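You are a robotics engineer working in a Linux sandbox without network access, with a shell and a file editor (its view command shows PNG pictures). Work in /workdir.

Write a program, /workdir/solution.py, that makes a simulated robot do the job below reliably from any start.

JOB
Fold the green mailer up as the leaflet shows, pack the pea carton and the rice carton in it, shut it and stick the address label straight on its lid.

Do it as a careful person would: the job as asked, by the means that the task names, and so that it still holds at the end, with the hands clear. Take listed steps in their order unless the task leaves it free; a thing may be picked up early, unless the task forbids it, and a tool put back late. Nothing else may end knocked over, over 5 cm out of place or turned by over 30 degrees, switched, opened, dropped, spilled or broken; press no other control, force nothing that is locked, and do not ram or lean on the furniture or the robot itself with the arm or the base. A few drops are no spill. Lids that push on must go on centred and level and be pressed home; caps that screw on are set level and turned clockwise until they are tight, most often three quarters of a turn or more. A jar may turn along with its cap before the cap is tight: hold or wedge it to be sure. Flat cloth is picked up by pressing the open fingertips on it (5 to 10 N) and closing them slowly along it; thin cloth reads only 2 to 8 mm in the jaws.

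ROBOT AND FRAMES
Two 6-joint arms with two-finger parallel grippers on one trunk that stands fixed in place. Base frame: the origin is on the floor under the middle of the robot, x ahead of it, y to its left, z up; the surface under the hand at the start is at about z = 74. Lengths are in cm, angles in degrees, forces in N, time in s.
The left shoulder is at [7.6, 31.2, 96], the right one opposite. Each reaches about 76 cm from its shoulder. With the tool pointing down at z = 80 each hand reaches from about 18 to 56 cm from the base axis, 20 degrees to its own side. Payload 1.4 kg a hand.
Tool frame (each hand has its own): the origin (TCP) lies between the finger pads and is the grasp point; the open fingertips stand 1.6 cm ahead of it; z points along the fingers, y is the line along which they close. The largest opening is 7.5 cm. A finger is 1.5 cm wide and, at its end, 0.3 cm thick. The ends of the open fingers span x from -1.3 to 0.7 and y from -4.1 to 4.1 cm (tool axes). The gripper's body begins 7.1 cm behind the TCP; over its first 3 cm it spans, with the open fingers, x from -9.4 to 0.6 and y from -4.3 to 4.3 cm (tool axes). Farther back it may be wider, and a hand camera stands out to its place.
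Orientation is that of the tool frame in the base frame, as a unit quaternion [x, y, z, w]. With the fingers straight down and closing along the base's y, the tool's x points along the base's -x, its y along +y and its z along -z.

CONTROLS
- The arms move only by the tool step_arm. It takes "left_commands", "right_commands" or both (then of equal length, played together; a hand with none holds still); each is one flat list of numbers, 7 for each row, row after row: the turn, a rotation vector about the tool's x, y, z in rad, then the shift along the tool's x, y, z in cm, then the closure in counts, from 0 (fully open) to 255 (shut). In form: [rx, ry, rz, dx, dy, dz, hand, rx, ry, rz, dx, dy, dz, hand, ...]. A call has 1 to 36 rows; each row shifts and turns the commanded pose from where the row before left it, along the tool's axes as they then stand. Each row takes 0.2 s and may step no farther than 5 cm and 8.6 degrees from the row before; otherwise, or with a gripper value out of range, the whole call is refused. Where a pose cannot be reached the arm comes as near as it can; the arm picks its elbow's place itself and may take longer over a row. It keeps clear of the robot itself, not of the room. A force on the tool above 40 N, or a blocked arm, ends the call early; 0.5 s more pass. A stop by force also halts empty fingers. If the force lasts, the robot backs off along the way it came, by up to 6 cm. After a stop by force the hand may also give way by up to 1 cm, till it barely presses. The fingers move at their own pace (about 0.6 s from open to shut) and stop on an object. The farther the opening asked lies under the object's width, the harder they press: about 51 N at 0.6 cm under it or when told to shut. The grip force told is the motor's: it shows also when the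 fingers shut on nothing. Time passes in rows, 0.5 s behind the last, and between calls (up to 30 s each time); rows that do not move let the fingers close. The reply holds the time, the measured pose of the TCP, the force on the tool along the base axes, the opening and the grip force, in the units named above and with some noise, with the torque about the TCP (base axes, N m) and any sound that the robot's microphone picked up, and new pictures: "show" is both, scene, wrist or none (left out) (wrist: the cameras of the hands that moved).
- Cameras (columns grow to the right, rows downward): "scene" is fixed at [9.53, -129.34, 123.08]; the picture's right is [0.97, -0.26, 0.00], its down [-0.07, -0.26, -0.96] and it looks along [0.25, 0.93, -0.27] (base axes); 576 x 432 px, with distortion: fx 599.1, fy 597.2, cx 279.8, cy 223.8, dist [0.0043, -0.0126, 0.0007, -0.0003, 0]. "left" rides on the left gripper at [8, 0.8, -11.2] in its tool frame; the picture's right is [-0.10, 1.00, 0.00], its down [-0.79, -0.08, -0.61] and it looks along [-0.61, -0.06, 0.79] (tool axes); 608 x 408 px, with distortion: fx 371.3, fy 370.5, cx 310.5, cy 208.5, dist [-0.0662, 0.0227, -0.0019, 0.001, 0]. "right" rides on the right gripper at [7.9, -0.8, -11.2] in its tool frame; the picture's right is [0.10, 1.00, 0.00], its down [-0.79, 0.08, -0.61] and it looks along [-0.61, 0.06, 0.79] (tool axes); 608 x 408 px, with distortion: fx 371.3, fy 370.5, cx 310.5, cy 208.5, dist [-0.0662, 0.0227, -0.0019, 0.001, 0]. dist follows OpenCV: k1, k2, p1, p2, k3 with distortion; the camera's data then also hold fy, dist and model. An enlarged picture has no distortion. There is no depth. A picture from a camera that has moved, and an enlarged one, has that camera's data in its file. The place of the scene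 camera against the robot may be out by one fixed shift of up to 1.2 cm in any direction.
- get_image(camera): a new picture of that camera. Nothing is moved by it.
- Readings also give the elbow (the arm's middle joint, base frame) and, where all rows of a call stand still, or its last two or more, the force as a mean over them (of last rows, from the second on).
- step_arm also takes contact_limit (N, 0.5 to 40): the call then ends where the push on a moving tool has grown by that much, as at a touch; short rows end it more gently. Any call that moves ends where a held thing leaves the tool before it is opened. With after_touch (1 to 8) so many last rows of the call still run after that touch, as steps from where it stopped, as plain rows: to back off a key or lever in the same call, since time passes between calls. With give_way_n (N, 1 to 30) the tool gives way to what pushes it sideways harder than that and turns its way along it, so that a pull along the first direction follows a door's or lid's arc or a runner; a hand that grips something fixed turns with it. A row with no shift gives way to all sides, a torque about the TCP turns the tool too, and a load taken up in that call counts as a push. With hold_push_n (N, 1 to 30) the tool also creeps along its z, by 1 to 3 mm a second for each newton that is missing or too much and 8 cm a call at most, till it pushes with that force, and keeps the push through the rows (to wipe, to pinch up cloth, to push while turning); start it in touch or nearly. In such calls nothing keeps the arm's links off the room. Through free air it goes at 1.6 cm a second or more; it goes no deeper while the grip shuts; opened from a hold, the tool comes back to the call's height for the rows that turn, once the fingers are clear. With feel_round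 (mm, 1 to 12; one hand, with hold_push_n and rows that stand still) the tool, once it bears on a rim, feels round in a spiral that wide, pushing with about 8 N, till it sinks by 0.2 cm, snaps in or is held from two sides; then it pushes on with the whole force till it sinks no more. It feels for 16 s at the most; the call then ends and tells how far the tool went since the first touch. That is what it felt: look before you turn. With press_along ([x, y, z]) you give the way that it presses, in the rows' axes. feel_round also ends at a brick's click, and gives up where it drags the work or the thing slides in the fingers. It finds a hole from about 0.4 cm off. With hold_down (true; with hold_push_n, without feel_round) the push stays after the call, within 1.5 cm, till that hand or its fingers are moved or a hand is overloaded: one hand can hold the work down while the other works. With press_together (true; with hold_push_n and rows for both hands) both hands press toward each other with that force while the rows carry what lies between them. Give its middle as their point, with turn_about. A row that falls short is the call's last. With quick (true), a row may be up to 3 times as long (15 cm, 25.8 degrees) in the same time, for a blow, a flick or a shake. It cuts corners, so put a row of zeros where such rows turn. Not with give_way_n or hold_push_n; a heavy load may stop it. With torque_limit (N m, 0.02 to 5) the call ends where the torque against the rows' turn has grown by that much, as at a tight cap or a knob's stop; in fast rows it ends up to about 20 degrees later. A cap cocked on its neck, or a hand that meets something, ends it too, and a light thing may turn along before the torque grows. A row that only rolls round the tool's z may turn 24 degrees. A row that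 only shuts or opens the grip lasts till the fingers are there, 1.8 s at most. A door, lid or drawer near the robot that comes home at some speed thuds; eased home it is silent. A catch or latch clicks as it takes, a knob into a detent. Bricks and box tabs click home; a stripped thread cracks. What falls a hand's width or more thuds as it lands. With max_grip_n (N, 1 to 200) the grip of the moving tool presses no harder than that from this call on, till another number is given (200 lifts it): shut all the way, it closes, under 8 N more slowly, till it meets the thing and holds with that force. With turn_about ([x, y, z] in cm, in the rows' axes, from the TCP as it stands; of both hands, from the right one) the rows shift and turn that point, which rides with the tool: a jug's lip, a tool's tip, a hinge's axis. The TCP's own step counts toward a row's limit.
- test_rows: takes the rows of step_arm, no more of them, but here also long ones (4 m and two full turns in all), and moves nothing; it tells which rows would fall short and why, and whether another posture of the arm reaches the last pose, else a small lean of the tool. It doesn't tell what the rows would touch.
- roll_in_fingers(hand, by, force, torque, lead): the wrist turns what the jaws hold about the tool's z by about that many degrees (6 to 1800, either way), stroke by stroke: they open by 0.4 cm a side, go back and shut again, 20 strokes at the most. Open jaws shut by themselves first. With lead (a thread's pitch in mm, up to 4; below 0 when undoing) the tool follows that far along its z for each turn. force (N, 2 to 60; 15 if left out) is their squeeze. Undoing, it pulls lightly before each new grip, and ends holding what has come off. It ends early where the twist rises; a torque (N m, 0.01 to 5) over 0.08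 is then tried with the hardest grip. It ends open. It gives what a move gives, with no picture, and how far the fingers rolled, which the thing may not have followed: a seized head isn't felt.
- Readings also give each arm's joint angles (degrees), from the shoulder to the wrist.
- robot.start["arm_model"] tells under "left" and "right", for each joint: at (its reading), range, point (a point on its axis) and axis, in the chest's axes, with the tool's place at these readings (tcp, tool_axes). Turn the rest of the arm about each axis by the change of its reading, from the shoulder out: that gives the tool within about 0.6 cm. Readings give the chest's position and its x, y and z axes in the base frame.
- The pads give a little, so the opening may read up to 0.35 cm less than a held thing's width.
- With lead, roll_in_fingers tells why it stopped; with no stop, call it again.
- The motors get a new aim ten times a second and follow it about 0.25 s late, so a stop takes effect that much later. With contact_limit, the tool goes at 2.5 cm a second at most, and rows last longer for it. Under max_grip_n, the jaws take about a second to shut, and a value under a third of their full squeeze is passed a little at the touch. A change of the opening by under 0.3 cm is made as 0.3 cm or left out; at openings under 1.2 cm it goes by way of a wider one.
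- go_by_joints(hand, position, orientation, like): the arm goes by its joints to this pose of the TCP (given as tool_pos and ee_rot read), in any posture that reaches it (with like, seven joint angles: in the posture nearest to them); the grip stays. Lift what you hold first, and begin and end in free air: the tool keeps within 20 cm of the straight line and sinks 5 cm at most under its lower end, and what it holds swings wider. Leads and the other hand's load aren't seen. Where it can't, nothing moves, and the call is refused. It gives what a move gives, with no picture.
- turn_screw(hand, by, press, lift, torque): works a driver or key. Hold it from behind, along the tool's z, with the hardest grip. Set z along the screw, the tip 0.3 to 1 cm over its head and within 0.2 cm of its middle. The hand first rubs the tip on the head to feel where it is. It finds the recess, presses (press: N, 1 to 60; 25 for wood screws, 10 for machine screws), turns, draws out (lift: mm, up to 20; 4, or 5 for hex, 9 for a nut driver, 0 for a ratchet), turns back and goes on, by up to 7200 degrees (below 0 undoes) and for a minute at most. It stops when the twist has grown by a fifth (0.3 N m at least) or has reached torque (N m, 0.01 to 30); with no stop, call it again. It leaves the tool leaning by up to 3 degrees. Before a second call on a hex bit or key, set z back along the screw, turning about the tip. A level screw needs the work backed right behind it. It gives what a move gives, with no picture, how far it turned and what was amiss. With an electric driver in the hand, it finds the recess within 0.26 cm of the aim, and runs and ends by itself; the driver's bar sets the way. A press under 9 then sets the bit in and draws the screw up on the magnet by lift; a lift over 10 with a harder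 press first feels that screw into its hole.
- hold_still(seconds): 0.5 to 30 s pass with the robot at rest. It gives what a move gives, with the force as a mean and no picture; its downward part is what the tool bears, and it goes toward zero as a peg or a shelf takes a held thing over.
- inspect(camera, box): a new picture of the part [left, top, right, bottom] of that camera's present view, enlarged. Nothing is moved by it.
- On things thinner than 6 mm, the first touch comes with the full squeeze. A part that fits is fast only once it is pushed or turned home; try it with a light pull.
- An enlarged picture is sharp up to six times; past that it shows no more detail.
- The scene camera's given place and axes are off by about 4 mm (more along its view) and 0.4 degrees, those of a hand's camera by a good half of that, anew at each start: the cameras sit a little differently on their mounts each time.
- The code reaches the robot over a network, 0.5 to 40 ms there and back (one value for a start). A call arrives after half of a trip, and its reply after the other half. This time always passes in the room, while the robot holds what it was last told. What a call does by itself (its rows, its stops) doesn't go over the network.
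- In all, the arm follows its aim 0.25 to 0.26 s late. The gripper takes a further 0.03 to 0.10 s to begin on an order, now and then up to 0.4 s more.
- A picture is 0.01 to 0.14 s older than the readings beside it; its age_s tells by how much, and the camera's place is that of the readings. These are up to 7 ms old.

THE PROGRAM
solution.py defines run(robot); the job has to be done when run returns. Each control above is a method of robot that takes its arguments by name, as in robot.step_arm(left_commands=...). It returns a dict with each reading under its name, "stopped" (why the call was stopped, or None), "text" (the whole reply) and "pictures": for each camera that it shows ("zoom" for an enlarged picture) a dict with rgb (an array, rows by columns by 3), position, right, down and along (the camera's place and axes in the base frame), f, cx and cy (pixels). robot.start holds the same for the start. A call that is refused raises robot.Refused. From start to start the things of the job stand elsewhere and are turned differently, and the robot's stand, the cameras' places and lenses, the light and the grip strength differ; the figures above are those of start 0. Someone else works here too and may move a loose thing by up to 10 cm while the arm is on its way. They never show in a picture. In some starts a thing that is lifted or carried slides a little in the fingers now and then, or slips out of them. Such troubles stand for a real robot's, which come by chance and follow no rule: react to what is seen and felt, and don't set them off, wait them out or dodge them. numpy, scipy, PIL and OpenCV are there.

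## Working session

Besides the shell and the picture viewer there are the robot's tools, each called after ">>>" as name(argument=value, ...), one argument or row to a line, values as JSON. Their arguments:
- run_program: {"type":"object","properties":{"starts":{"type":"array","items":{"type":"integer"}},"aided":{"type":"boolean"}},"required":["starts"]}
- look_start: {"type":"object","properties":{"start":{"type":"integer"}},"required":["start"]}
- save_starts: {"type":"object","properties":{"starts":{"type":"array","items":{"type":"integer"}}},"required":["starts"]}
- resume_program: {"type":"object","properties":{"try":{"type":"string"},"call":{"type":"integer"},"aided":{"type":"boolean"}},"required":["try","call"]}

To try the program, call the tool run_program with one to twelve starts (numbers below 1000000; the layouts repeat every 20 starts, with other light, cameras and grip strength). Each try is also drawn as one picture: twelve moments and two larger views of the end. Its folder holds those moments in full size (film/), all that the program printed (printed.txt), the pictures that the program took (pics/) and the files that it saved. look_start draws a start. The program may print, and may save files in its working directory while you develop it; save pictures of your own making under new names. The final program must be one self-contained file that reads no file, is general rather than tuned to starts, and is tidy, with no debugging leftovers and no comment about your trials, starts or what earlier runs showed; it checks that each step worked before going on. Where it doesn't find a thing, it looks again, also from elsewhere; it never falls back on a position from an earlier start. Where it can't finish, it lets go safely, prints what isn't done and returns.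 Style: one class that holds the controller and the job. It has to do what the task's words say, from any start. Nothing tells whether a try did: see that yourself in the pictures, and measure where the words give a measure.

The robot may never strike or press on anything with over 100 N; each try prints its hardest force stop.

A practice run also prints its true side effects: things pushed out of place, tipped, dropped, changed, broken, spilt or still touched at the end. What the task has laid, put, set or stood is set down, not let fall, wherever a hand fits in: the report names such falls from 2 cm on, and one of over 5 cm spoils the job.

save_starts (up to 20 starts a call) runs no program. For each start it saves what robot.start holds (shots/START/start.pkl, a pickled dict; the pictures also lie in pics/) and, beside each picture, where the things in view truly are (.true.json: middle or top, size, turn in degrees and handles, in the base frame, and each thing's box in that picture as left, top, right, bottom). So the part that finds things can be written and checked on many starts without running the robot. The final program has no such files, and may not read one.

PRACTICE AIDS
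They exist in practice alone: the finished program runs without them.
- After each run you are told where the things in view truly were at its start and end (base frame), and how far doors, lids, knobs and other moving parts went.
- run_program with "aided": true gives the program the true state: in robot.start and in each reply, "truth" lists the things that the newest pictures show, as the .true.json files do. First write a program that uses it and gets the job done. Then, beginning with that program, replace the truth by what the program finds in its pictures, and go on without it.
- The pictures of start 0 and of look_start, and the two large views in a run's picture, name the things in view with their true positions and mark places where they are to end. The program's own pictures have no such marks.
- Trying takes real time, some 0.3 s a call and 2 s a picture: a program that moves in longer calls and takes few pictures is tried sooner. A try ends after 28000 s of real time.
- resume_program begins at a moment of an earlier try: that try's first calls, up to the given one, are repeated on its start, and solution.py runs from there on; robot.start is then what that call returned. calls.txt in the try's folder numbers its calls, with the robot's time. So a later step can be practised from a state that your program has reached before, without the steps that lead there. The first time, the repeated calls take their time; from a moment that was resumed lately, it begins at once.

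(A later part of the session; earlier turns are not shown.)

>>> run_program(
  starts=[168,162,177,179,161,163,165,169,172,173,174,178],
  aided=true,
)

```text
start 168: the program ran to its end; ended at 794 s after 381 calls; force stops 0; side effects: none; picture: runs/117_start168/film.png
truly, at the start (base frame, cm): green mailer middle [37.6, 8.4, 74.1], turned -75.0 degrees; pea carton middle [43.3, 40.2, 76.3], turned 82.0 degrees; green mailer inside top [38.0, 8.5, 74.3], turned -75.0 degrees; rice carton middle [32.5, 42.3, 76.3], turned 75.0 degrees; address label middle [29.2, -31.1, 82.4], turned -91.0 degrees; green mailer right front ear middle [32.4, -6.1, 74.1], turned to -0.0 degrees (shut 90.0, open 0.0); green mailer left inner wall middle [32.8, 26.6, 74.1], turned to 0.0 degrees (shut 90.0, open 0.0); green mailer left wall top middle [33.5, 23.8, 74.1], turned to 0.0 degrees (shut 90.0, open 0.0); green mailer front wall middle [29.1, 6.1, 74.1], turned to 0.0 degrees (shut 90.0, open 0.0); green mailer left front ear middle [26.0, 18.4, 74.1], turned to -0.0 degrees (shut 90.0, open 0.0); green mailer left outer wall middle [34.3, 20.9, 74.1], turned to 0.0 degrees (shut 90.0, open 0.0); green mailer right outer wall middle [40.9, -4.2, 74.1], turned to 0.0 degrees (shut 90.0, open 0.0); parcel goods board middle [37.9, 41.3, 75.9], turned 79.0 degrees; green mailer right wall top middle [41.7, -7.1, 74.1], turned to 0.0 degrees (shut 90.0, open 0.0); green mailer right inner wall middle [42.4, -9.9, 74.1], turned to 0.0 degrees (shut 90.0, open 0.0); green mailer left back ear middle [42.8, 22.8, 74.1], turned to 0.0 degrees (shut 90.0, open 0.0)
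truly, at the end (base frame, cm): green mailer middle [41.9, 0.4, 74.1], turned -89.0 degrees; address label middle [42.3, -1.6, 79.4], turned -84.0 degrees; green mailer left wall top middle [41.7, 10.5, 79.5], turned to 89.6 degrees (shut 90.0, open 0.0); green mailer right wall top middle [42.0, -9.6, 79.4], turned to 90.5 degrees (shut 90.0, open 0.0); green mailer left outer wall middle [41.7, 10.8, 76.8], turned to 89.5 degrees (shut 90.0, open 0.0); green mailer left lid wing middle [41.7, 9.6, 77.3], turned to 90.9 degrees (shut 90.0, open 0.0); green mailer left inner wall middle [41.7, 10.1, 76.9], turned to 89.7 degrees (shut 90.0, open 0.0); green mailer right outer wall middle [42.0, -9.9, 76.8], turned to 89.5 degrees (shut 90.0, open 0.0); green mailer right lid wing middle [42.0, -8.7, 77.3], turned to 92.6 degrees (shut 90.0, open 0.0); green mailer right inner wall middle [42.0, -9.2, 76.8], turned to 88.7 degrees (shut 90.0, open 0.0); label feeder middle [32.9, -31.2, 78.6], turned -90.0 degrees; parcel label board middle [37.8, -31.2, 75.9], turned -91.0 degrees; green mailer lid middle [42.0, 0.4, 79.2], turned to 91.4 degrees (shut 90.0, open 0.0); green mailer front wall middle [35.7, 0.3, 76.8], turned to 89.4 degrees (shut 90.0, open 0.0); green mailer tuck flap middle [36.0, 0.3, 76.7], turned to 88.1 degrees (shut 90.0, open 0.0); green mailer back wall middle [48.0, 0.5, 76.8], turned to 90.8 degrees (shut 90.0, open 0.0)
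truly, parts that move: green mailer right front ear turns from 90 (shut) to 0 (open) degrees: -0 at the start, -25.2 to 151.6 on the way, 89.5 at the end; green mailer left inner wall turns from 90 (shut) to 0 (open) degrees: 0 at the start, -2.5 to 110.5 on the way, 89.7 at the end; green mailer left wall top turns from 90 (shut) to 0 (open) degrees: 0 at the start, -0.3 to 99.1 on the way, 89.6 at the end; green mailer front wall turns from 90 (shut) to 0 (open) degrees: 0 at the start, 0 to 145.2 on the way, 89.4 at the end; green mailer left front ear turns from 90 (shut) to 0 (open) degrees: -0 at the start, -25.2 to 148.5 on the way, 89.5 at the end; green mailer left outer wall turns from 90 (shut) to 0 (open) degrees: 0 at the start, 0 to 90.5 on the way, 89.5 at the end; green mailer right outer wall turns from 90 (shut) to 0 (open) degrees: 0 at the start, 0 to 90.5 on the way, 89.5 at the end; green mailer right wall top turns from 90 (shut) to 0 (open) degrees: 0 at the start, -0.3 to 99.4 on the way, 90.5 at the end

start 162: the program ran to its end; ended at 931 s after 439 calls; force stops 0; side effects: none; picture: runs/117_start162/film.png
truly, at the start (base frame, cm): green mailer middle [48.4, -8.8, 74.1], turned -129.0 degrees; pea carton middle [51.5, 21.0, 76.3], turned -82.0 degrees; green mailer inside top [48.7, -9.1, 74.3], turned -129.0 degrees; rice carton middle [62.4, 22.0, 76.3], turned -89.0 degrees; address label middle [46.7, -54.3, 82.4], turned -76.0 degrees; green mailer right wall top middle [38.2, -21.2, 74.1], turned to 0.0 degrees (shut 90.0, open 0.0); green mailer right outer wall middle [40.1, -18.9, 74.1], turned to 0.0 degrees (shut 90.0, open 0.0); green mailer right inner wall middle [36.4, -23.5, 74.1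], turned to 0.0 degrees (shut 90.0, open 0.0); green mailer right front ear middle [33.6, -13.2, 74.1], turned to -0.0 degrees (shut 90.0, open 0.0); green mailer right back ear middle [47.0, -24.2, 74.1], turned to 0.0 degrees (shut 90.0, open 0.0); green mailer front wall middle [41.6, -3.3, 74.1], turned to 0.0 degrees (shut 90.0, open 0.0); green mailer back wall middle [55.2, -14.4, 74.1], turned to -0.0 degrees (shut 90.0, open 0.0); green mailer right lid wing middle [55.0, -28.6, 74.1], turned to 0.0 degrees (shut 90.0, open 0.0); green mailer lid middle [61.9, -19.9, 74.1], turned to 0.0 degrees (shut 90.0, open 0.0); green mailer left front ear middle [49.7, 6.5, 74.1], turned to -0.0 degrees (shut 90.0, open 0.0); green mailer left outer wall middle [56.6, 1.2, 74.1], turned to 0.0 degrees (shut 90.0, open 0.0)
truly, at the end (base frame, cm): green mailer middle [42.9, -6.8, 74.1], turned -89.0 degrees; address label middle [43.8, -8.8, 79.4], turned -89.0 degrees; green mailer left wall top middle [42.7, 3.2, 79.5], turned to 83.6 degrees (shut 90.0, open 0.0); green mailer right wall top middle [43.0, -16.8, 79.5], turned to 89.1 degrees (shut 90.0, open 0.0); green mailer left outer wall middle [42.7, 3.6, 76.8], turned to 89.5 degrees (shut 90.0, open 0.0); green mailer right outer wall middle [43.0, -17.1, 76.8], turned to 89.5 degrees (shut 90.0, open 0.0); green mailer left lid wing middle [42.7, 2.4, 77.3], turned to 91.1 degrees (shut 90.0, open 0.0); green mailer left inner wall middle [42.7, 2.8, 76.9], turned to 95.6 degrees (shut 90.0, open 0.0); green mailer right lid wing middle [42.9, -15.9, 77.3], turned to 91.4 degrees (shut 90.0, open 0.0); green mailer right inner wall middle [43.0, -16.4, 76.9], turned to 90.1 degrees (shut 90.0, open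 0.0); green mailer lid middle [42.9, -6.8, 79.2], turned to 91.2 degrees (shut 90.0, open 0.0); green mailer front wall middle [36.7, -6.9, 76.8], turned to 89.4 degrees (shut 90.0, open 0.0); green mailer tuck flap middle [37.0, -6.9, 76.7], turned to 88.3 degrees (shut 90.0, open 0.0); green mailer back wall middle [49.0, -6.7, 76.8], turned to 91.0 degrees (shut 90.0, open 0.0); parcel goods board middle [56.9, 21.7, 75.9], turned -85.0 degrees; label feeder middle [50.3, -53.4, 78.6], turned -76.0 degrees
truly, parts that move: green mailer right wall top turns from 90 (shut) to 0 (open) degrees: 0 at the start, -0.5 to 99.4 on the way, 89.1 at the end; green mailer right outer wall turns from 90 (shut) to 0 (open) degrees: 0 at the start, -0.1 to 90.5 on the way, 89.5 at the end; green mailer right inner wall turns from 90 (shut) to 0 (open) degrees: 0 at the start, -2.1 to 105.4 on the way, 90.1 at the end; green mailer right front ear turns from 90 (shut) to 0 (open) degrees: -0 at the start, -31 to 146.9 on the way, 89.5 at the end; green mailer right back ear turns from 90 (shut) to 0 (open) degrees: 0 at the start, -64.3 to 144.6 on the way, 89.5 at the end; green mailer front wall turns from 90 (shut) to 0 (open) degrees: 0 at the start, 0 to 147.5 on the way, 89.4 at the end; green mailer back wall turns from 90 (shut) to 0 (open) degrees: -0 at the start, -0 to 157.7 on the way, 91 at the end; green mailer right lid wing turns from 90 (shut) to 0 (open) degrees: 0 at the start, -1 to 162.7 on the way, 91.4 at the end
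FAILED place_blank 0 57
FAILED fold_side l 0 233

start 177: the program ran to its end; ended at 795 s after 364 calls; force stops 0; side effects: none; picture: runs/117_start177/film.png
truly, at the start (base frame, cm): green mailer middle [38.5, -10.5, 74.1], turned -77.0 degrees; pea carton middle [37.9, 25.3, 76.3], turned -81.0 degrees; green mailer inside top [38.9, -10.4, 74.3], turned -77.0 degrees; rice carton middle [48.9, 26.3, 76.3], turned -88.0 degrees; address label middle [38.2, -43.4, 82.4], turned -81.0 degrees; green mailer left inner wall middle [34.2, 8.0, 74.1], turned to 0.0 degrees (shut 90.0, open 0.0); green mailer left wall top middle [34.9, 5.1, 74.1], turned to 0.0 degrees (shut 90.0, open 0.0); green mailer left outer wall middle [35.6, 2.2, 74.1], turned to 0.0 degrees (shut 90.0, open 0.0); green mailer left front ear middle [27.2, 0.0, 74.1], turned to -0.0 degrees (shut 90.0, open 0.0); green mailer left back ear middle [44.1, 3.9, 74.1], turned to 0.0 degrees (shut 90.0, open 0.0); green mailer right front ear middle [32.9, -24.8, 74.1], turned to -0.0 degrees (shut 90.0, open 0.0); green mailer front wall middle [29.9, -12.4, 74.1], turned to 0.0 degrees (shut 90.0, open 0.0); parcel goods board middle [43.4, 25.8, 75.9], turned -84.0 degrees; green mailer right outer wall middle [41.4, -23.1, 74.1], turned to 0.0 degrees (shut 90.0, open 0.0); green mailer left lid wing middle [53.2, 4.3, 74.1], turned to 0.0 degrees (shut 90.0, open 0.0); green mailer right wall top middle [42.0, -26.1, 74.1], turned to 0.0 degrees (shut 90.0, open 0.0)
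truly, at the end (base frame, cm): green mailer middle [42.3, -4.1, 74.1], turned -88.0 degrees; address label middle [43.4, -5.8, 79.4], turned -86.0 degrees; green mailer left wall top middle [41.9, 5.9, 79.5], turned to 87.6 degrees (shut 90.0, open 0.0); green mailer right wall top middle [42.7, -14.1, 79.5], turned to 89.3 degrees (shut 90.0, open 0.0); green mailer left outer wall middle [41.9, 6.3, 76.8], turned to 89.5 degrees (shut 90.0, open 0.0); green mailer left lid wing middle [41.9, 5.1, 77.3], turned to 90.8 degrees (shut 90.0, open 0.0); green mailer left inner wall middle [42.0, 5.6, 76.9], turned to 91.6 degrees (shut 90.0, open 0.0); green mailer right outer wall middle [42.7, -14.4, 76.8], turned to 89.5 degrees (shut 90.0, open 0.0); green mailer right lid wing middle [42.6, -13.2, 77.3], turned to 91.6 degrees (shut 90.0, open 0.0); green mailer right inner wall middle [42.7, -13.7, 76.9], turned to 89.9 degrees (shut 90.0, open 0.0); parcel goods board middle [43.4, 25.8, 75.9], turned -84.0 degrees; green mailer lid middle [42.4, -4.1, 79.2], turned to 91.4 degrees (shut 90.0, open 0.0); label feeder middle [41.8, -42.8, 78.6], turned -81.0 degrees; green mailer front wall middle [36.2, -4.3, 76.8], turned to 89.4 degrees (shut 90.0, open 0.0); green mailer tuck flap middle [36.5, -4.3, 76.7], turned to 88.1 degrees (shut 90.0, open 0.0); green mailer back wall middle [48.4, -3.8, 76.8], turned to 90.8 degrees (shut 90.0, open 0.0)
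truly, parts that move: green mailer left inner wall turns from 90 (shut) to 0 (open) degrees: 0 at the start, -2 to 111.4 on the way, 91.6 at the end; green mailer left wall top turns from 90 (shut) to 0 (open) degrees: 0 at the start, -0.3 to 98.9 on the way, 87.6 at the end; green mailer left outer wall turns from 90 (shut) to 0 (open) degrees: 0 at the start, 0 to 90.5 on the way, 89.5 at the end; green mailer left front ear turns from 90 (shut) to 0 (open) degrees: -0 at the start, -20.2 to 147.5 on the way, 89.5 at the end; green mailer left back ear turns from 90 (shut) to 0 (open) degrees: 0 at the start, -38.3 to 149.7 on the way, 89.5 at the end; green mailer right front ear turns from 90 (shut) to 0 (open) degrees: -0 at the start, -20.2 to 146.4 on the way, 89.5 at the end; green mailer front wall turns from 90 (shut) to 0 (open) degrees: 0 at the start, 0 to 143.4 on the way, 89.4 at the end; green mailer right outer wall turns from 90 (shut) to 0 (open) degrees: 0 at the start, 0 to 90.5 on the way, 89.5 at the end
FAILED pack r 0 239

start 179: the program ran to its end; ended at 917 s after 414 calls; force stops 0; side effects: none; picture: runs/117_start179/film.png
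truly, at the start (base frame, cm): green mailer middle [38.3, 8.2, 74.1], turned -87.0 degrees; pea carton middle [39.3, 53.1, 76.3], turned -167.0 degrees; green mailer inside top [38.7, 8.2, 74.3], turned -87.0 degrees; rice carton middle [41.1, 42.3, 76.3], turned -174.0 degrees; address label middle [36.8, -31.3, 82.4], turned -93.0 degrees; green mailer right front ear middle [30.4, -5.0, 74.1], turned to -0.0 degrees (shut 90.0, open 0.0); green mailer front wall middle [29.5, 7.7, 74.1], turned to 0.0 degrees (shut 90.0, open 0.0); green mailer right outer wall middle [39.1, -4.8, 74.1], turned to 0.0 degrees (shut 90.0, open 0.0); green mailer right wall top middle [39.2, -7.8, 74.1], turned to 0.0 degrees (shut 90.0, open 0.0); green mailer right inner wall middle [39.4, -10.7, 74.1], turned to 0.0 degrees (shut 90.0, open 0.0); green mailer right back ear middle [47.7, -4.0, 74.1], turned to 0.0 degrees (shut 90.0, open 0.0); green mailer left front ear middle [28.9, 20.3, 74.1], turned to -0.0 degrees (shut 90.0, open 0.0); parcel goods board middle [40.2, 47.7, 75.9], turned -170.0 degrees; green mailer back wall middle [47.1, 8.7, 74.1], turned to -0.0 degrees (shut 90.0, open 0.0); green mailer left outer wall middle [37.5, 21.2, 74.1], turned to 0.0 degrees (shut 90.0, open 0.0); green mailer left wall top middle [37.4, 24.1, 74.1], turned to 0.0 degrees (shut 90.0, open 0.0)
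truly, at the end (base frame, cm): address label middle [42.2, -1.2, 79.4], turned -87.0 degrees; green mailer right wall top middle [41.6, -9.3, 79.5], turned to 88.6 degrees (shut 90.0, open 0.0); green mailer left wall top middle [41.8, 10.8, 79.5], turned to 84.8 degrees (shut 90.0, open 0.0); green mailer right outer wall middle [41.6, -9.6, 76.8], turned to 89.5 degrees (shut 90.0, open 0.0); green mailer left outer wall middle [41.8, 11.1, 76.8], turned to 89.5 degrees (shut 90.0, open 0.0); green mailer left lid wing middle [41.8, 9.9, 77.3], turned to 92.2 degrees (shut 90.0, open 0.0); green mailer right lid wing middle [41.6, -8.3, 77.3], turned to 93.3 degrees (shut 90.0, open 0.0); green mailer left inner wall middle [41.8, 10.4, 76.9], turned to 94.4 degrees (shut 90.0, open 0.0); green mailer right inner wall middle [41.6, -8.9, 76.9], turned to 90.6 degrees (shut 90.0, open 0.0); label feeder middle [40.5, -31.5, 78.6], turned -93.0 degrees; green mailer lid middle [41.8, 0.8, 79.2], turned to 91.2 degrees (shut 90.0, open 0.0); parcel label board middle [45.4, -31.7, 75.9], turned -93.0 degrees; green mailer front wall middle [35.5, 0.8, 76.8], turned to 89.3 degrees (shut 90.0, open 0.0); green mailer tuck flap middle [35.8, 0.8, 76.7], turned to 88.3 degrees (shut 90.0, open 0.0); green mailer back wall middle [47.8, 0.7, 76.8], turned to 91.0 degrees (shut 90.0, open 0.0); parcel goods board middle [40.2, 47.7, 75.9], turned -170.0 degrees
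truly, parts that move: green mailer right front ear turns from 90 (shut) to 0 (open) degrees: -0 at the start, -21.1 to 148.8 on the way, 89.5 at the end; green mailer front wall turns from 90 (shut) to 0 (open) degrees: 0 at the start, 0 to 143.7 on the way, 89.3 at the end; green mailer right outer wall turns from 90 (shut) to 0 (open) degrees: 0 at the start, -0.1 to 90.5 on the way, 89.5 at the end; green mailer right wall top turns from 90 (shut) to 0 (open) degrees: 0 at the start, -0.3 to 99.3 on the way, 88.6 at the end; green mailer right inner wall turns from 90 (shut) to 0 (open) degrees: 0 at the start, -2.1 to 110.2 on the way, 90.6 at the end; green mailer right back ear turns from 90 (shut) to 0 (open) degrees: 0 at the start, -29.3 to 147 on the way, 89.5 at the end; green mailer left front ear turns from 90 (shut) to 0 (open) degrees: -0 at the start, -21.1 to 150.1 on the way, 89.5 at the end; green mailer back wall turns from 90 (shut) to 0 (open) degrees: -0 at the start, -0 to 148.3 on the way, 91 at the end
FAILED place_blank 0 48
FAILED fold_side l 0 199

start 161: the program ran to its end; ended at 808 s after 375 calls; force stops 2, the hardest at 40 N; side effects: none; picture: runs/117_start161/film.png
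truly, at the start (base frame, cm): green mailer middle [41.4, -4.9, 74.1], turned -72.0 degrees; pea carton middle [39.9, 32.5, 76.3], turned -87.0 degrees; green mailer inside top [41.7, -4.8, 74.3], turned -72.0 degrees; rice carton middle [50.9, 32.5, 76.3], turned -94.0 degrees; address label middle [38.3, -44.3, 82.4], turned -71.0 degrees; green mailer front wall middle [33.0, -7.5, 74.1], turned to 0.0 degrees (shut 90.0, open 0.0); green mailer right front ear middle [36.9, -19.6, 74.1], turned to -0.0 degrees (shut 90.0, open 0.0); green mailer left inner wall middle [35.7, 13.2, 74.1], turned to 0.0 degrees (shut 90.0, open 0.0); green mailer left wall top middle [36.5, 10.4, 74.1], turned to 0.0 degrees (shut 90.0, open 0.0); green mailer right outer wall middle [45.3, -17.3, 74.1], turned to 0.0 degrees (shut 90.0, open 0.0); green mailer left front ear middle [29.3, 4.6, 74.1], turned to -0.0 degrees (shut 90.0, open 0.0); green mailer left outer wall middle [37.4, 7.5, 74.1], turned to 0.0 degrees (shut 90.0, open 0.0); green mailer right wall top middle [46.2, -20.1, 74.1], turned to 0.0 degrees (shut 90.0, open 0.0); green mailer right inner wall middle [47.1, -22.9, 74.1], turned to 0.0 degrees (shut 90.0, open 0.0); green mailer left back ear middle [45.8, 9.8, 74.1], turned to 0.0 degrees (shut 90.0, open 0.0); green mailer back wall middle [49.8, -2.2, 74.1], turned to -0.0 degrees (shut 90.0, open 0.0)
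truly, at the end (base frame, cm): green mailer middle [42.9, -3.9, 74.1], turned -89.0 degrees; address label middle [43.6, -6.0, 79.4], turned -92.0 degrees; green mailer right wall top middle [43.0, -13.9, 79.4], turned to 90.8 degrees (shut 90.0, open 0.0); green mailer left wall top middle [42.8, 6.2, 79.5], turned to 82.3 degrees (shut 90.0, open 0.0); green mailer right outer wall middle [43.0, -14.2, 76.8], turned to 89.5 degrees (shut 90.0, open 0.0); green mailer left outer wall middle [42.8, 6.5, 76.8], turned to 89.5 degrees (shut 90.0, open 0.0); green mailer right lid wing middle [43.0, -13.0, 77.3], turned to 92.1 degrees (shut 90.0, open 0.0); green mailer right inner wall middle [43.0, -13.5, 76.8], turned to 88.5 degrees (shut 90.0, open 0.0); green mailer left lid wing middle [42.8, 5.3, 77.3], turned to 91.4 degrees (shut 90.0, open 0.0); green mailer left inner wall middle [42.9, 5.8, 76.9], turned to 96.9 degrees (shut 90.0, open 0.0); green mailer lid middle [43.0, -3.9, 79.2], turned to 91.3 degrees (shut 90.0, open 0.0); label feeder middle [41.8, -43.2, 78.6], turned -71.0 degrees; green mailer front wall middle [36.8, -3.9, 76.8], turned to 89.4 degrees (shut 90.0, open 0.0); green mailer tuck flap middle [37.1, -3.9, 76.7], turned to 88.2 degrees (shut 90.0, open 0.0); parcel goods board middle [45.4, 32.5, 75.9], turned -90.0 degrees; green mailer back wall middle [49.0, -3.8, 76.8], turned to 90.9 degrees (shut 90.0, open 0.0)
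truly, parts that move: green mailer front wall turns from 90 (shut) to 0 (open) degrees: 0 at the start, 0 to 144.8 on the way, 89.4 at the end; green mailer right front ear turns from 90 (shut) to 0 (open) degrees: -0 at the start, -24.1 to 149.8 on the way, 89.5 at the end; green mailer left inner wall turns from 90 (shut) to 0 (open) degrees: 0 at the start, -1 to 102.1 on the way, 96.9 at the end; green mailer left wall top turns from 90 (shut) to 0 (open) degrees: 0 at the start, -0.4 to 98.6 on the way, 82.3 at the end; green mailer right outer wall turns from 90 (shut) to 0 (open) degrees: 0 at the start, 0 to 90.5 on the way, 89.5 at the end; green mailer left front ear turns from 90 (shut) to 0 (open) degrees: -0 at the start, -24.1 to 146.4 on the way, 89.5 at the end; green mailer left outer wall turns from 90 (shut) to 0 (open) degrees: 0 at the start, 0 to 90.6 on the way, 89.5 at the end; green mailer right wall top turns from 90 (shut) to 0 (open) degrees: 0 at the start, -0.2 to 99.5 on the way, 90.8 at the end

start 163: the program ran to its end; ended at 766 s after 354 calls; force stops 0; side effects: none; picture: runs/117_start163/film.png
truly, at the start (base frame, cm): green mailer middle [42.6, -6.6, 74.1], turned -88.0 degrees; pea carton middle [46.2, 39.7, 76.3], turned -172.0 degrees; green mailer inside top [43.0, -6.6, 74.3], turned -88.0 degrees; rice carton middle [47.1, 28.8, 76.3], turned -179.0 degrees; address label middle [44.4, -45.4, 82.4], turned -83.0 degrees; green mailer front wall middle [33.8, -7.0, 74.1], turned to 0.0 degrees (shut 90.0, open 0.0); green mailer left front ear middle [33.4, 5.7, 74.1], turned to -0.0 degrees (shut 90.0, open 0.0); green mailer right front ear middle [34.4, -19.7, 74.1], turned to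 -0.0 degrees (shut 90.0, open 0.0); green mailer left inner wall middle [41.8, 12.3, 74.1], turned to 0.0 degrees (shut 90.0, open 0.0); green mailer left wall top middle [41.9, 9.3, 74.1], turned to 0.0 degrees (shut 90.0, open 0.0); green mailer left outer wall middle [42.1, 6.3, 74.1], turned to 0.0 degrees (shut 90.0, open 0.0); green mailer right outer wall middle [43.1, -19.6, 74.1], turned to 0.0 degrees (shut 90.0, open 0.0); green mailer right wall top middle [43.2, -22.6, 74.1], turned to 0.0 degrees (shut 90.0, open 0.0); green mailer right inner wall middle [43.3, -25.6, 74.1], turned to 0.0 degrees (shut 90.0, open 0.0); green mailer back wall middle [51.4, -6.3, 74.1], turned to -0.0 degrees (shut 90.0, open 0.0); green mailer left back ear middle [50.7, 6.4, 74.1], turned to 0.0 degrees (shut 90.0, open 0.0)
truly, at the end (base frame, cm): green mailer middle [41.3, -4.4, 74.1], turned -90.0 degrees; address label middle [42.1, -6.5, 79.4], turned -87.0 degrees; green mailer right wall top middle [41.2, -14.4, 79.5], turned to 90.2 degrees (shut 90.0, open 0.0); green mailer left wall top middle [41.4, 5.6, 79.5], turned to 89.4 degrees (shut 90.0, open 0.0); green mailer left outer wall middle [41.4, 5.9, 76.8], turned to 89.5 degrees (shut 90.0, open 0.0); green mailer right outer wall middle [41.2, -14.8, 76.8], turned to 89.5 degrees (shut 90.0, open 0.0); green mailer left lid wing middle [41.3, 4.8, 77.3], turned to 90.5 degrees (shut 90.0, open 0.0); green mailer right lid wing middle [41.2, -13.5, 77.3], turned to 92.9 degrees (shut 90.0, open 0.0); green mailer left inner wall middle [41.4, 5.2, 76.9], turned to 89.8 degrees (shut 90.0, open 0.0); green mailer right inner wall middle [41.2, -14.0, 76.8], turned to 89.0 degrees (shut 90.0, open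 0.0); green mailer lid middle [41.4, -4.4, 79.2], turned to 91.2 degrees (shut 90.0, open 0.0); green mailer front wall middle [35.1, -4.4, 76.8], turned to 89.4 degrees (shut 90.0, open 0.0); green mailer tuck flap middle [35.4, -4.4, 76.7], turned to 88.3 degrees (shut 90.0, open 0.0); green mailer back wall middle [47.4, -4.5, 76.8], turned to 91.0 degrees (shut 90.0, open 0.0); parcel goods board middle [46.7, 34.3, 75.9], turned -175.0 degrees; label feeder middle [48.1, -45.0, 78.6], turned -83.0 degrees
truly, parts that move: green mailer front wall turns from 90 (shut) to 0 (open) degrees: 0 at the start, 0 to 145.2 on the way, 89.4 at the end; green mailer left front ear turns from 90 (shut) to 0 (open) degrees: -0 at the start, -25.1 to 144.5 on the way, 89.5 at the end; green mailer right front ear turns from 90 (shut) to 0 (open) degrees: -0 at the start, -25.1 to 148.6 on the way, 89.5 at the end; green mailer left inner wall turns from 90 (shut) to 0 (open) degrees: 0 at the start, -0.2 to 104.2 on the way, 89.8 at the end; green mailer left wall top turns from 90 (shut) to 0 (open) degrees: 0 at the start, -0.3 to 99.1 on the way, 89.4 at the end; green mailer left outer wall turns from 90 (shut) to 0 (open) degrees: 0 at the start, 0 to 90.5 on the way, 89.5 at the end; green mailer right outer wall turns from 90 (shut) to 0 (open) degrees: 0 at the start, 0 to 90.5 on the way, 89.5 at the end; green mailer right wall top turns from 90 (shut) to 0 (open) degrees: 0 at the start, -0.3 to 99.6 on the way, 90.2 at the end
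FAILED place_blank 0 47

start 165: the program ran to its end; ended at 814 s after 371 calls; force stops 0; side effects: none; picture: runs/117_start165/film.png
truly, at the start (base frame, cm): green mailer middle [43.8, 0.2, 74.1], turned -121.0 degrees; pea carton middle [38.6, 35.6, 76.3], turned -95.0 degrees; green mailer inside top [44.2, 0.0, 74.3], turned -121.0 degrees; rice carton middle [49.5, 34.0, 76.3], turned -102.0 degrees; address label middle [40.6, -31.2, 82.4], turned -94.0 degrees; green mailer right wall top middle [35.6, -13.5, 74.1], turned to 0.0 degrees (shut 90.0, open 0.0); green mailer right front ear middle [29.8, -6.2, 74.1], turned to -0.0 degrees (shut 90.0, open 0.0); green mailer right outer wall middle [37.1, -10.9, 74.1], turned to 0.0 degrees (shut 90.0, open 0.0); green mailer right inner wall middle [34.0, -16.0, 74.1], turned to 0.0 degrees (shut 90.0, open 0.0); green mailer left front ear middle [43.0, 15.6, 74.1], turned to -0.0 degrees (shut 90.0, open 0.0); green mailer front wall middle [36.3, 4.7, 74.1], turned to 0.0 degrees (shut 90.0, open 0.0); green mailer right back ear middle [44.7, -15.2, 74.1], turned to 0.0 degrees (shut 90.0, open 0.0); green mailer left outer wall middle [50.6, 11.3, 74.1], turned to 0.0 degrees (shut 90.0, open 0.0); green mailer left wall top middle [52.1, 13.9, 74.1], turned to 0.0 degrees (shut 90.0, open 0.0); green mailer left inner wall middle [53.6, 16.4, 74.1], turned to 0.0 degrees (shut 90.0, open 0.0); parcel goods board middle [44.1, 34.8, 75.9], turned -98.0 degrees
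truly, at the end (base frame, cm): green mailer middle [43.1, -1.3, 74.1], turned -104.0 degrees; address label middle [43.4, -3.0, 79.5], turned -103.0 degrees; green mailer right wall top middle [40.7, -11.0, 79.5], turned to 88.4 degrees (shut 90.0, open 0.0); green mailer left wall top middle [45.5, 8.4, 79.5], turned to 87.2 degrees (shut 90.0, open 0.0); green mailer right outer wall middle [40.6, -11.4, 76.8], turned to 89.5 degrees (shut 90.0, open 0.0); green mailer right lid wing middle [40.9, -10.2, 77.3], turned to 91.7 degrees (shut 90.0, open 0.0); green mailer right inner wall middle [40.8, -10.7, 76.9], turned to 90.8 degrees (shut 90.0, open 0.0); green mailer left outer wall middle [45.6, 8.8, 76.8], turned to 89.5 degrees (shut 90.0, open 0.0); green mailer left lid wing middle [45.2, 7.6, 77.3], turned to 91.4 degrees (shut 90.0, open 0.0); green mailer left inner wall middle [45.4, 8.1, 76.9], turned to 92.0 degrees (shut 90.0, open 0.0); label feeder middle [44.3, -31.5, 78.6], turned -94.0 degrees; green mailer lid middle [43.2, -1.3, 79.2], turned to 91.3 degrees (shut 90.0, open 0.0); parcel goods board middle [44.1, 34.8, 75.9], turned -98.0 degrees; green mailer front wall middle [37.1, 0.2, 76.8], turned to 89.4 degrees (shut 90.0, open 0.0); green mailer tuck flap middle [37.4, 0.1, 76.7], turned to 88.1 degrees (shut 90.0, open 0.0); parcel label board middle [49.2, -31.8, 75.9], turned -94.0 degrees
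truly, parts that move: green mailer right wall top turns from 90 (shut) to 0 (open) degrees: 0 at the start, -0.2 to 98.9 on the way, 88.4 at the end; green mailer right front ear turns from 90 (shut) to 0 (open) degrees: -0 at the start, -20.9 to 149.5 on the way, 89.5 at the end; green mailer right outer wall turns from 90 (shut) to 0 (open) degrees: 0 at the start, 0 to 90.5 on the way, 89.5 at the end; green mailer right inner wall turns from 90 (shut) to 0 (open) degrees: 0 at the start, -0.2 to 108.5 on the way, 90.8 at the end; green mailer left front ear turns from 90 (shut) to 0 (open) degrees: -0 at the start, -20.9 to 147.1 on the way, 89.5 at the end; green mailer front wall turns from 90 (shut) to 0 (open) degrees: 0 at the start, 0 to 143.6 on the way, 89.4 at the end; green mailer right back ear turns from 90 (shut) to 0 (open) degrees: 0 at the start, -67.9 to 149.4 on the way, 89.5 at the end; green mailer left outer wall turns from 90 (shut) to 0 (open) degrees: 0 at the start, 0 to 90.5 on the way, 89.5 at the end
FAILED shut_lid 0 315

start 169: the program ran to its end; ended at 850 s after 398 calls; force stops 0; side effects: none; picture: runs/117_start169/film.png
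truly, at the start (base frame, cm): green mailer middle [36.7, -9.1, 74.1], turned -88.0 degrees; pea carton middle [38.0, 37.3, 76.3], turned 162.0 degrees; green mailer inside top [37.1, -9.1, 74.3], turned -88.0 degrees; rice carton middle [34.1, 27.0, 76.3], turned 155.0 degrees; address label middle [34.0, -52.8, 82.4], turned -65.0 degrees; green mailer right outer wall middle [37.1, -22.1, 74.1], turned to 0.0 degrees (shut 90.0, open 0.0); green mailer left inner wall middle [36.0, 9.8, 74.1], turned to 0.0 degrees (shut 90.0, open 0.0); green mailer right front ear middle [28.4, -22.1, 74.1], turned to -0.0 degrees (shut 90.0, open 0.0); green mailer right wall top middle [37.2, -25.1, 74.1], turned to 0.0 degrees (shut 90.0, open 0.0); green mailer left wall top middle [36.1, 6.9, 74.1], turned to 0.0 degrees (shut 90.0, open 0.0); green mailer left front ear middle [27.6, 3.3, 74.1], turned to -0.0 degrees (shut 90.0, open 0.0); green mailer left outer wall middle [36.2, 3.9, 74.1], turned to 0.0 degrees (shut 90.0, open 0.0); green mailer right inner wall middle [37.3, -28.0, 74.1], turned to 0.0 degrees (shut 90.0, open 0.0); green mailer front wall middle [27.9, -9.4, 74.1], turned to 0.0 degrees (shut 90.0, open 0.0); green mailer right back ear middle [45.7, -21.5, 74.1], turned to 0.0 degrees (shut 90.0, open 0.0); green mailer back wall middle [45.5, -8.8, 74.1], turned to -0.0 degrees (shut 90.0, open 0.0)
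truly, at the end (base frame, cm): green mailer middle [42.5, -7.2, 74.1], turned -89.0 degrees; address label middle [43.2, -9.6, 79.4], turned -87.0 degrees; green mailer left wall top middle [42.3, 2.8, 79.5], turned to 85.0 degrees (shut 90.0, open 0.0); green mailer right wall top middle [42.8, -17.2, 79.5], turned to 88.6 degrees (shut 90.0, open 0.0); green mailer left outer wall middle [42.3, 3.1, 76.8], turned to 89.5 degrees (shut 90.0, open 0.0); green mailer left lid wing middle [42.2, 1.9, 77.3], turned to 92.0 degrees (shut 90.0, open 0.0); green mailer left inner wall middle [42.3, 2.4, 76.9], turned to 94.2 degrees (shut 90.0, open 0.0); green mailer right outer wall middle [42.8, -17.6, 76.8], turned to 89.5 degrees (shut 90.0, open 0.0); green mailer right lid wing middle [42.7, -16.4, 77.3], turned to 92.0 degrees (shut 90.0, open 0.0); green mailer right inner wall middle [42.8, -16.9, 76.9], turned to 90.6 degrees (shut 90.0, open 0.0); green mailer lid middle [42.6, -7.2, 79.2], turned to 91.3 degrees (shut 90.0, open 0.0); green mailer front wall middle [36.3, -7.4, 76.8], turned to 89.4 degrees (shut 90.0, open 0.0); green mailer tuck flap middle [36.7, -7.4, 76.7], turned to 88.2 degrees (shut 90.0, open 0.0); green mailer back wall middle [48.6, -7.1, 76.8], turned to 91.0 degrees (shut 90.0, open 0.0); parcel goods board middle [36.1, 32.2, 75.9], turned 159.0 degrees; label feeder middle [37.3, -51.3, 78.6], turned -65.0 degrees
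truly, parts that move: green mailer right outer wall turns from 90 (shut) to 0 (open) degrees: 0 at the start, 0 to 90.5 on the way, 89.5 at the end; green mailer left inner wall turns from 90 (shut) to 0 (open) degrees: 0 at the start, 0 to 111.7 on the way, 94.2 at the end; green mailer right front ear turns from 90 (shut) to 0 (open) degrees: -0 at the start, -20.5 to 148.7 on the way, 89.5 at the end; green mailer right wall top turns from 90 (shut) to 0 (open) degrees: 0 at the start, -0.9 to 99.4 on the way, 88.6 at the end; green mailer left wall top turns from 90 (shut) to 0 (open) degrees: 0 at the start, -0.3 to 98.9 on the way, 85 at the end; green mailer left front ear turns from 90 (shut) to 0 (open) degrees: -0 at the start, -20.5 to 145.9 on the way, 89.5 at the end; green mailer left outer wall turns from 90 (shut) to 0 (open) degrees: 0 at the start, 0 to 90.5 on the way, 89.5 at the end; green mailer right inner wall turns from 90 (shut) to 0 (open) degrees: 0 at the start, -1.1 to 111.2 on the way, 90.6 at the end
FAILED pack p 0 249

start 172: the program ran to its end; ended at 855 s after 405 calls; force stops 0; side effects: none; picture: runs/117_start172/film.png
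truly, at the start (base frame, cm): green mailer middle [47.8, -8.0, 74.1], turned -114.0 degrees; pea carton middle [52.0, 28.8, 76.3], turned -85.0 degrees; green mailer inside top [48.2, -8.2, 74.3], turned -114.0 degrees; rice carton middle [63.0, 29.1, 76.3], turned -92.0 degrees; address label middle [48.2, -39.6, 82.4], turned -85.0 degrees; label feeder middle [51.8, -39.3, 78.6], turned -85.0 degrees; green mailer right inner wall middle [40.2, -25.3, 74.1], turned to 0.0 degrees (shut 90.0, open 0.0); green mailer right wall top middle [41.4, -22.6, 74.1], turned to 0.0 degrees (shut 90.0, open 0.0); green mailer right outer wall middle [42.6, -19.9, 74.1], turned to 0.0 degrees (shut 90.0, open 0.0); green mailer right front ear middle [34.8, -16.1, 74.1], turned to -0.0 degrees (shut 90.0, open 0.0); parcel label board middle [56.7, -38.9, 75.9], turned -85.0 degrees; green mailer right back ear middle [50.6, -23.1, 74.1], turned to 0.0 degrees (shut 90.0, open 0.0); parcel goods board middle [57.5, 29.0, 75.9], turned -88.0 degrees
truly, at the end (base frame, cm): green mailer middle [42.7, -3.9, 74.1], turned -88.0 degrees; address label middle [43.7, -6.1, 79.4], turned -90.0 degrees; green mailer left wall top middle [42.4, 6.1, 79.5], turned to 90.2 degrees (shut 90.0, open 0.0); green mailer right wall top middle [43.1, -13.9, 79.5], turned to 89.6 degrees (shut 90.0, open 0.0); green mailer left outer wall middle [42.3, 6.4, 76.8], turned to 89.5 degrees (shut 90.0, open 0.0); green mailer right outer wall middle [43.1, -14.3, 76.8], turned to 89.5 degrees (shut 90.0, open 0.0); green mailer left lid wing middle [42.3, 5.2, 77.3], turned to 91.5 degrees (shut 90.0, open 0.0); green mailer right lid wing middle [43.0, -13.1, 77.3], turned to 91.9 degrees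 (shut 90.0, open 0.0); green mailer left inner wall middle [42.4, 5.7, 76.8], turned to 89.0 degrees (shut 90.0, open 0.0); green mailer right inner wall middle [43.1, -13.6, 76.9], turned to 89.6 degrees (shut 90.0, open 0.0); green mailer lid middle [42.8, -3.9, 79.2], turned to 91.3 degrees (shut 90.0, open 0.0); label feeder middle [51.9, -39.3, 78.6], turned -85.0 degrees; green mailer front wall middle [36.6, -4.2, 76.8], turned to 89.4 degrees (shut 90.0, open 0.0); green mailer tuck flap middle [36.9, -4.2, 76.7], turned to 88.2 degrees (shut 90.0, open 0.0); green mailer back wall middle [48.8, -3.7, 76.8], turned to 91.0 degrees (shut 90.0, open 0.0); parcel label board middle [56.7, -38.9, 75.9], turned -85.0 degrees
truly, parts that move: green mailer right inner wall turns from 90 (shut) to 0 (open) degrees: 0 at the start, -1 to 107.7 on the way, 89.6 at the end; green mailer right wall top turns from 90 (shut) to 0 (open) degrees: 0 at the start, -0.2 to 99.4 on the way, 89.6 at the end; green mailer right outer wall turns from 90 (shut) to 0 (open) degrees: 0 at the start, 0 to 90.5 on the way, 89.5 at the end; green mailer right front ear turns from 90 (shut) to 0 (open) degrees: -0 at the start, -28.5 to 148.5 on the way, 89.5 at the end; green mailer right back ear turns from 90 (shut) to 0 (open) degrees: 0 at the start, -29.7 to 150 on the way, 89.5 at the end; green mailer left front ear turns from 90 (shut) to 0 (open) degrees: -0 at the start, -28.5 to 147.7 on the way, 89.5 at the end; green mailer front wall turns from 90 (shut) to 0 (open) degrees: 0 at the start, 0 to 146.9 on the way, 89.4 at the end; green mailer left outer wall turns from 90 (shut) to 0 (open) degrees: 0 at the start, -0.1 to 90.5 on the way, 89.5 at the end
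FAILED place_blank 0 54

start 173: the program ran to its end; ended at 888 s after 414 calls; force stops 1, the hardest at 40 N; side effects: none; picture: runs/117_start173/film.png
truly, at the start (base frame, cm): green mailer middle [43.7, -0.7, 74.1], turned -87.0 degrees; pea carton middle [46.2, 50.0, 76.3], turned 139.0 degrees; green mailer inside top [44.1, -0.7, 74.3], turned -87.0 degrees; rice carton middle [38.6, 42.1, 76.3], turned 132.0 degrees; address label middle [36.0, -38.4, 82.4], turned -79.0 degrees; green mailer right front ear middle [35.6, -13.8, 74.1], turned to -0.0 degrees (shut 90.0, open 0.0); green mailer front wall middle [34.9, -1.1, 74.1], turned to 0.0 degrees (shut 90.0, open 0.0); green mailer right outer wall middle [44.3, -13.7, 74.1], turned to 0.0 degrees (shut 90.0, open 0.0); green mailer left inner wall middle [42.8, 18.2, 74.1], turned to 0.0 degrees (shut 90.0, open 0.0); green mailer left front ear middle [34.4, 11.6, 74.1], turned to -0.0 degrees (shut 90.0, open 0.0); green mailer right wall top middle [44.4, -16.7, 74.1], turned to 0.0 degrees (shut 90.0, open 0.0); green mailer left wall top middle [42.9, 15.3, 74.1], turned to 0.0 degrees (shut 90.0, open 0.0); green mailer right inner wall middle [44.5, -19.6, 74.1], turned to 0.0 degrees (shut 90.0, open 0.0); green mailer left outer wall middle [43.1, 12.3, 74.1], turned to 0.0 degrees (shut 90.0, open 0.0); green mailer right back ear middle [52.9, -13.0, 74.1], turned to 0.0 degrees (shut 90.0, open 0.0); parcel goods board middle [42.4, 46.1, 75.9], turned 136.0 degrees
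truly, at the end (base frame, cm): green mailer middle [44.1, -3.6, 74.1], turned -88.0 degrees; address label middle [44.5, -5.4, 79.4], turned -84.0 degrees; green mailer left wall top middle [43.7, 6.4, 79.5], turned to 89.6 degrees (shut 90.0, open 0.0); green mailer right wall top middle [44.4, -13.7, 79.5], turned to 90.1 degrees (shut 90.0, open 0.0); green mailer left outer wall middle [43.7, 6.7, 76.8], turned to 89.5 degrees (shut 90.0, open 0.0); green mailer left lid wing middle [43.7, 5.5, 77.3], turned to 90.2 degrees (shut 90.0, open 0.0); green mailer left inner wall middle [43.8, 6.0, 76.9], turned to 89.7 degrees (shut 90.0, open 0.0); green mailer right outer wall middle [44.4, -14.0, 76.8], turned to 89.5 degrees (shut 90.0, open 0.0); green mailer right lid wing middle [44.3, -12.8, 77.3], turned to 91.7 degrees (shut 90.0, open 0.0); green mailer right inner wall middle [44.4, -13.3, 76.8], turned to 89.1 degrees (shut 90.0, open 0.0); label feeder middle [39.6, -37.7, 78.6], turned -79.0 degrees; green mailer lid middle [44.1, -3.6, 79.2], turned to 91.3 degrees (shut 90.0, open 0.0); parcel label board middle [44.5, -36.7, 75.9], turned -79.0 degrees; green mailer front wall middle [37.9, -3.8, 76.8], turned to 89.4 degrees (shut 90.0, open 0.0); green mailer tuck flap middle [38.2, -3.8, 76.7], turned to 88.2 degrees (shut 90.0, open 0.0); green mailer back wall middle [50.2, -3.5, 76.8], turned to 90.9 degrees (shut 90.0, open 0.0)
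truly, parts that move: green mailer right front ear turns from 90 (shut) to 0 (open) degrees: -0 at the start, -25.8 to 150.3 on the way, 89.5 at the end; green mailer front wall turns from 90 (shut) to 0 (open) degrees: 0 at the start, 0 to 145.4 on the way, 89.4 at the end; green mailer right outer wall turns from 90 (shut) to 0 (open) degrees: 0 at the start, 0 to 90.5 on the way, 89.5 at the end; green mailer left inner wall turns from 90 (shut) to 0 (open) degrees: 0 at the start, -2 to 106.6 on the way, 89.7 at the end; green mailer left front ear turns from 90 (shut) to 0 (open) degrees: -0 at the start, -25.8 to 145.2 on the way, 89.5 at the end; green mailer right wall top turns from 90 (shut) to 0 (open) degrees: 0 at the start, -0.3 to 99.3 on the way, 90.1 at the end; green mailer left wall top turns from 90 (shut) to 0 (open) degrees: 0 at the start, -0.5 to 99 on the way, 89.6 at the end; green mailer right inner wall turns from 90 (shut) to 0 (open) degrees: 0 at the start, -0.9 to 107.3 on the way, 89.1 at the end
FAILED place_blank 0 47
FAILED fold_side l 0 202

start 174: the program ran to its end; ended at 816 s after 374 calls; force stops 1, the hardest at 40 N; side effects: none; picture: runs/117_start174/film.png
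truly, at the start (base frame, cm): green mailer middle [36.1, 15.1, 74.1], turned -122.0 degrees; pea carton middle [40.0, 56.7, 76.3], turned 157.0 degrees; green mailer inside top [36.4, 14.9, 74.3], turned -122.0 degrees; rice carton middle [35.1, 46.8, 76.3], turned 150.0 degrees; address label middle [31.7, -35.3, 82.4], turned -71.0 degrees; green mailer right inner wall middle [26.0, -0.9, 74.1], turned to 0.0 degrees (shut 90.0, open 0.0); green mailer right wall top middle [27.6, 1.6, 74.1], turned to 0.0 degrees (shut 90.0, open 0.0); green mailer right outer wall middle [29.2, 4.1, 74.1], turned to 0.0 degrees (shut 90.0, open 0.0); green mailer right back ear middle [36.7, -0.2, 74.1], turned to 0.0 degrees (shut 90.0, open 0.0); green mailer right front ear middle [22.0, 9.0, 74.1], turned to -0.0 degrees (shut 90.0, open 0.0); parcel goods board middle [37.5, 51.7, 75.9], turned 154.0 degrees; green mailer left front ear middle [35.4, 30.5, 74.1], turned to -0.0 degrees (shut 90.0, open 0.0); green mailer right lid wing middle [45.1, -3.7, 74.1], turned to 0.0 degrees (shut 90.0, open 0.0); green mailer back wall middle [43.5, 10.5, 74.1], turned to -0.0 degrees (shut 90.0, open 0.0); green mailer left inner wall middle [46.1, 31.2, 74.1], turned to 0.0 degrees (shut 90.0, open 0.0); green mailer front wall middle [28.6, 19.8, 74.1], turned to 0.0 degrees (shut 90.0, open 0.0)
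truly, at the end (base frame, cm): green mailer middle [41.9, 0.0, 74.1], turned -87.0 degrees; address label middle [42.7, -2.2, 79.4], turned -83.0 degrees; green mailer left wall top middle [41.3, 10.0, 79.5], turned to 89.3 degrees (shut 90.0, open 0.0); green mailer right wall top middle [42.4, -10.0, 79.5], turned to 89.2 degrees (shut 90.0, open 0.0); green mailer left outer wall middle [41.3, 10.4, 76.8], turned to 89.5 degrees (shut 90.0, open 0.0); green mailer left lid wing middle [41.3, 9.1, 77.3], turned to 92.5 degrees (shut 90.0, open 0.0); green mailer left inner wall middle [41.3, 9.7, 76.9], turned to 89.9 degrees (shut 90.0, open 0.0); green mailer right outer wall middle [42.5, -10.3, 76.8], turned to 89.5 degrees (shut 90.0, open 0.0); green mailer right lid wing middle [42.3, -9.1, 77.3], turned to 90.4 degrees (shut 90.0, open 0.0); green mailer right inner wall middle [42.4, -9.6, 76.9], turned to 90.1 degrees (shut 90.0, open 0.0); label feeder middle [35.2, -34.1, 78.6], turned -71.0 degrees; parcel label board middle [39.8, -32.5, 75.9], turned -71.0 degrees; green mailer lid middle [41.9, 0.0, 79.2], turned to 91.2 degrees (shut 90.0, open 0.0); green mailer front wall middle [35.7, -0.3, 76.8], turned to 89.4 degrees (shut 90.0, open 0.0); green mailer tuck flap middle [36.0, -0.3, 76.7], turned to 88.3 degrees (shut 90.0, open 0.0); green mailer back wall middle [47.9, 0.4, 76.8], turned to 91.0 degrees (shut 90.0, open 0.0)
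truly, parts that move: green mailer right inner wall turns from 90 (shut) to 0 (open) degrees: 0 at the start, -0.4 to 104.1 on the way, 90.1 at the end; green mailer right wall top turns from 90 (shut) to 0 (open) degrees: 0 at the start, -0.4 to 99.3 on the way, 89.2 at the end; green mailer right outer wall turns from 90 (shut) to 0 (open) degrees: 0 at the start, 0 to 90.5 on the way, 89.5 at the end; green mailer right back ear turns from 90 (shut) to 0 (open) degrees: 0 at the start, -66.6 to 145.1 on the way, 89.5 at the end; green mailer right front ear turns from 90 (shut) to 0 (open) degrees: -0 at the start, -26 to 146.6 on the way, 89.5 at the end; green mailer left front ear turns from 90 (shut) to 0 (open) degrees: -0 at the start, -26 to 150.2 on the way, 89.5 at the end; green mailer right lid wing turns from 90 (shut) to 0 (open) degrees: 0 at the start, -12 to 159.7 on the way, 90.4 at the end; green mailer back wall turns from 90 (shut) to 0 (open) degrees: -0 at the start, -0 to 158.5 on the way, 91 at the end

start 178: the program ran to its end; ended at 882 s after 400 calls; force stops 0; side effects: none; picture: runs/117_start178/film.png
truly, at the start (base frame, cm): green mailer middle [36.2, 0.7, 74.1], turned -134.0 degrees; pea carton middle [40.9, 46.4, 76.3], turned 170.0 degrees; green mailer inside top [36.5, 0.5, 74.3], turned -134.0 degrees; rice carton middle [38.4, 35.7, 76.3], turned 163.0 degrees; address label middle [31.6, -37.1, 82.4], turned -79.0 degrees; green mailer right outer wall middle [27.2, -8.6, 74.1], turned to 0.0 degrees (shut 90.0, open 0.0); green mailer right wall top middle [25.1, -10.7, 74.1], turned to 0.0 degrees (shut 90.0, open 0.0); green mailer right front ear middle [21.1, -2.3, 74.1], turned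 to -0.0 degrees (shut 90.0, open 0.0); green mailer right inner wall middle [23.0, -12.8, 74.1], turned to 0.0 degrees (shut 90.0, open 0.0); green mailer right back ear middle [33.6, -14.4, 74.1], turned to 0.0 degrees (shut 90.0, open 0.0); green mailer left front ear middle [38.9, 15.9, 74.1], turned to -0.0 degrees (shut 90.0, open 0.0); green mailer front wall middle [29.9, 6.9, 74.1], turned to 0.0 degrees (shut 90.0, open 0.0); green mailer back wall middle [42.5, -5.4, 74.1], turned to -0.0 degrees (shut 90.0, open 0.0); parcel goods board middle [39.6, 41.1, 75.9], turned 167.0 degrees; green mailer right lid wing middle [41.1, -19.5, 74.1], turned to 0.0 degrees (shut 90.0, open 0.0); green mailer left outer wall middle [45.3, 10.1, 74.1], turned to 0.0 degrees (shut 90.0, open 0.0)
truly, at the end (base frame, cm): address label middle [41.2, -5.6, 79.4], turned -85.0 degrees; green mailer left wall top middle [40.1, 6.3, 79.5], turned to 88.0 degrees (shut 90.0, open 0.0); green mailer right wall top middle [40.6, -13.7, 79.5], turned to 89.1 degrees (shut 90.0, open 0.0); green mailer left outer wall middle [40.1, 6.7, 76.8], turned to 89.5 degrees (shut 90.0, open 0.0); green mailer left lid wing middle [40.1, 5.5, 77.3], turned to 91.3 degrees (shut 90.0, open 0.0); green mailer right outer wall middle [40.7, -14.0, 76.8], turned to 89.5 degrees (shut 90.0, open 0.0); green mailer left inner wall middle [40.2, 5.9, 76.9], turned to 91.2 degrees (shut 90.0, open 0.0); green mailer right lid wing middle [40.6, -12.8, 77.3], turned to 92.1 degrees (shut 90.0, open 0.0); green mailer right inner wall middle [40.6, -13.3, 76.9], turned to 90.1 degrees (shut 90.0, open 0.0); label feeder middle [35.2, -36.4, 78.6], turned -79.0 degrees; parcel label board middle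 [40.1, -35.4, 75.9], turned -79.0 degrees; green mailer lid middle [40.5, -3.7, 79.2], turned to 91.3 degrees (shut 90.0, open 0.0); green mailer front wall middle [34.2, -3.9, 76.8], turned to 89.4 degrees (shut 90.0, open 0.0); green mailer tuck flap middle [34.5, -3.8, 76.7], turned to 88.1 degrees (shut 90.0, open 0.0); green mailer back wall middle [46.5, -3.5, 76.8], turned to 90.9 degrees (shut 90.0, open 0.0); parcel goods board middle [39.6, 41.1, 75.9], turned 167.0 degrees
truly, parts that move: green mailer right outer wall turns from 90 (shut) to 0 (open) degrees: 0 at the start, 0 to 90.5 on the way, 89.5 at the end; green mailer right wall top turns from 90 (shut) to 0 (open) degrees: 0 at the start, -0.6 to 99.3 on the way, 89.1 at the end; green mailer right front ear turns from 90 (shut) to 0 (open) degrees: -0 at the start, -19.3 to 149.2 on the way, 89.5 at the end; green mailer right inner wall turns from 90 (shut) to 0 (open) degrees: 0 at the start, -1.2 to 107.1 on the way, 90.1 at the end; green mailer right back ear turns from 90 (shut) to 0 (open) degrees: 0 at the start, -71.7 to 147.9 on the way, 89.5 at the end; green mailer left front ear turns from 90 (shut) to 0 (open) degrees: -0 at the start, -19.3 to 146.9 on the way, 89.5 at the end; green mailer front wall turns from 90 (shut) to 0 (open) degrees: 0 at the start, 0 to 143 on the way, 89.4 at the end; green mailer back wall turns from 90 (shut) to 0 (open) degrees: -0 at the start, -0 to 160.1 on the way, 90.9 at the end
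```

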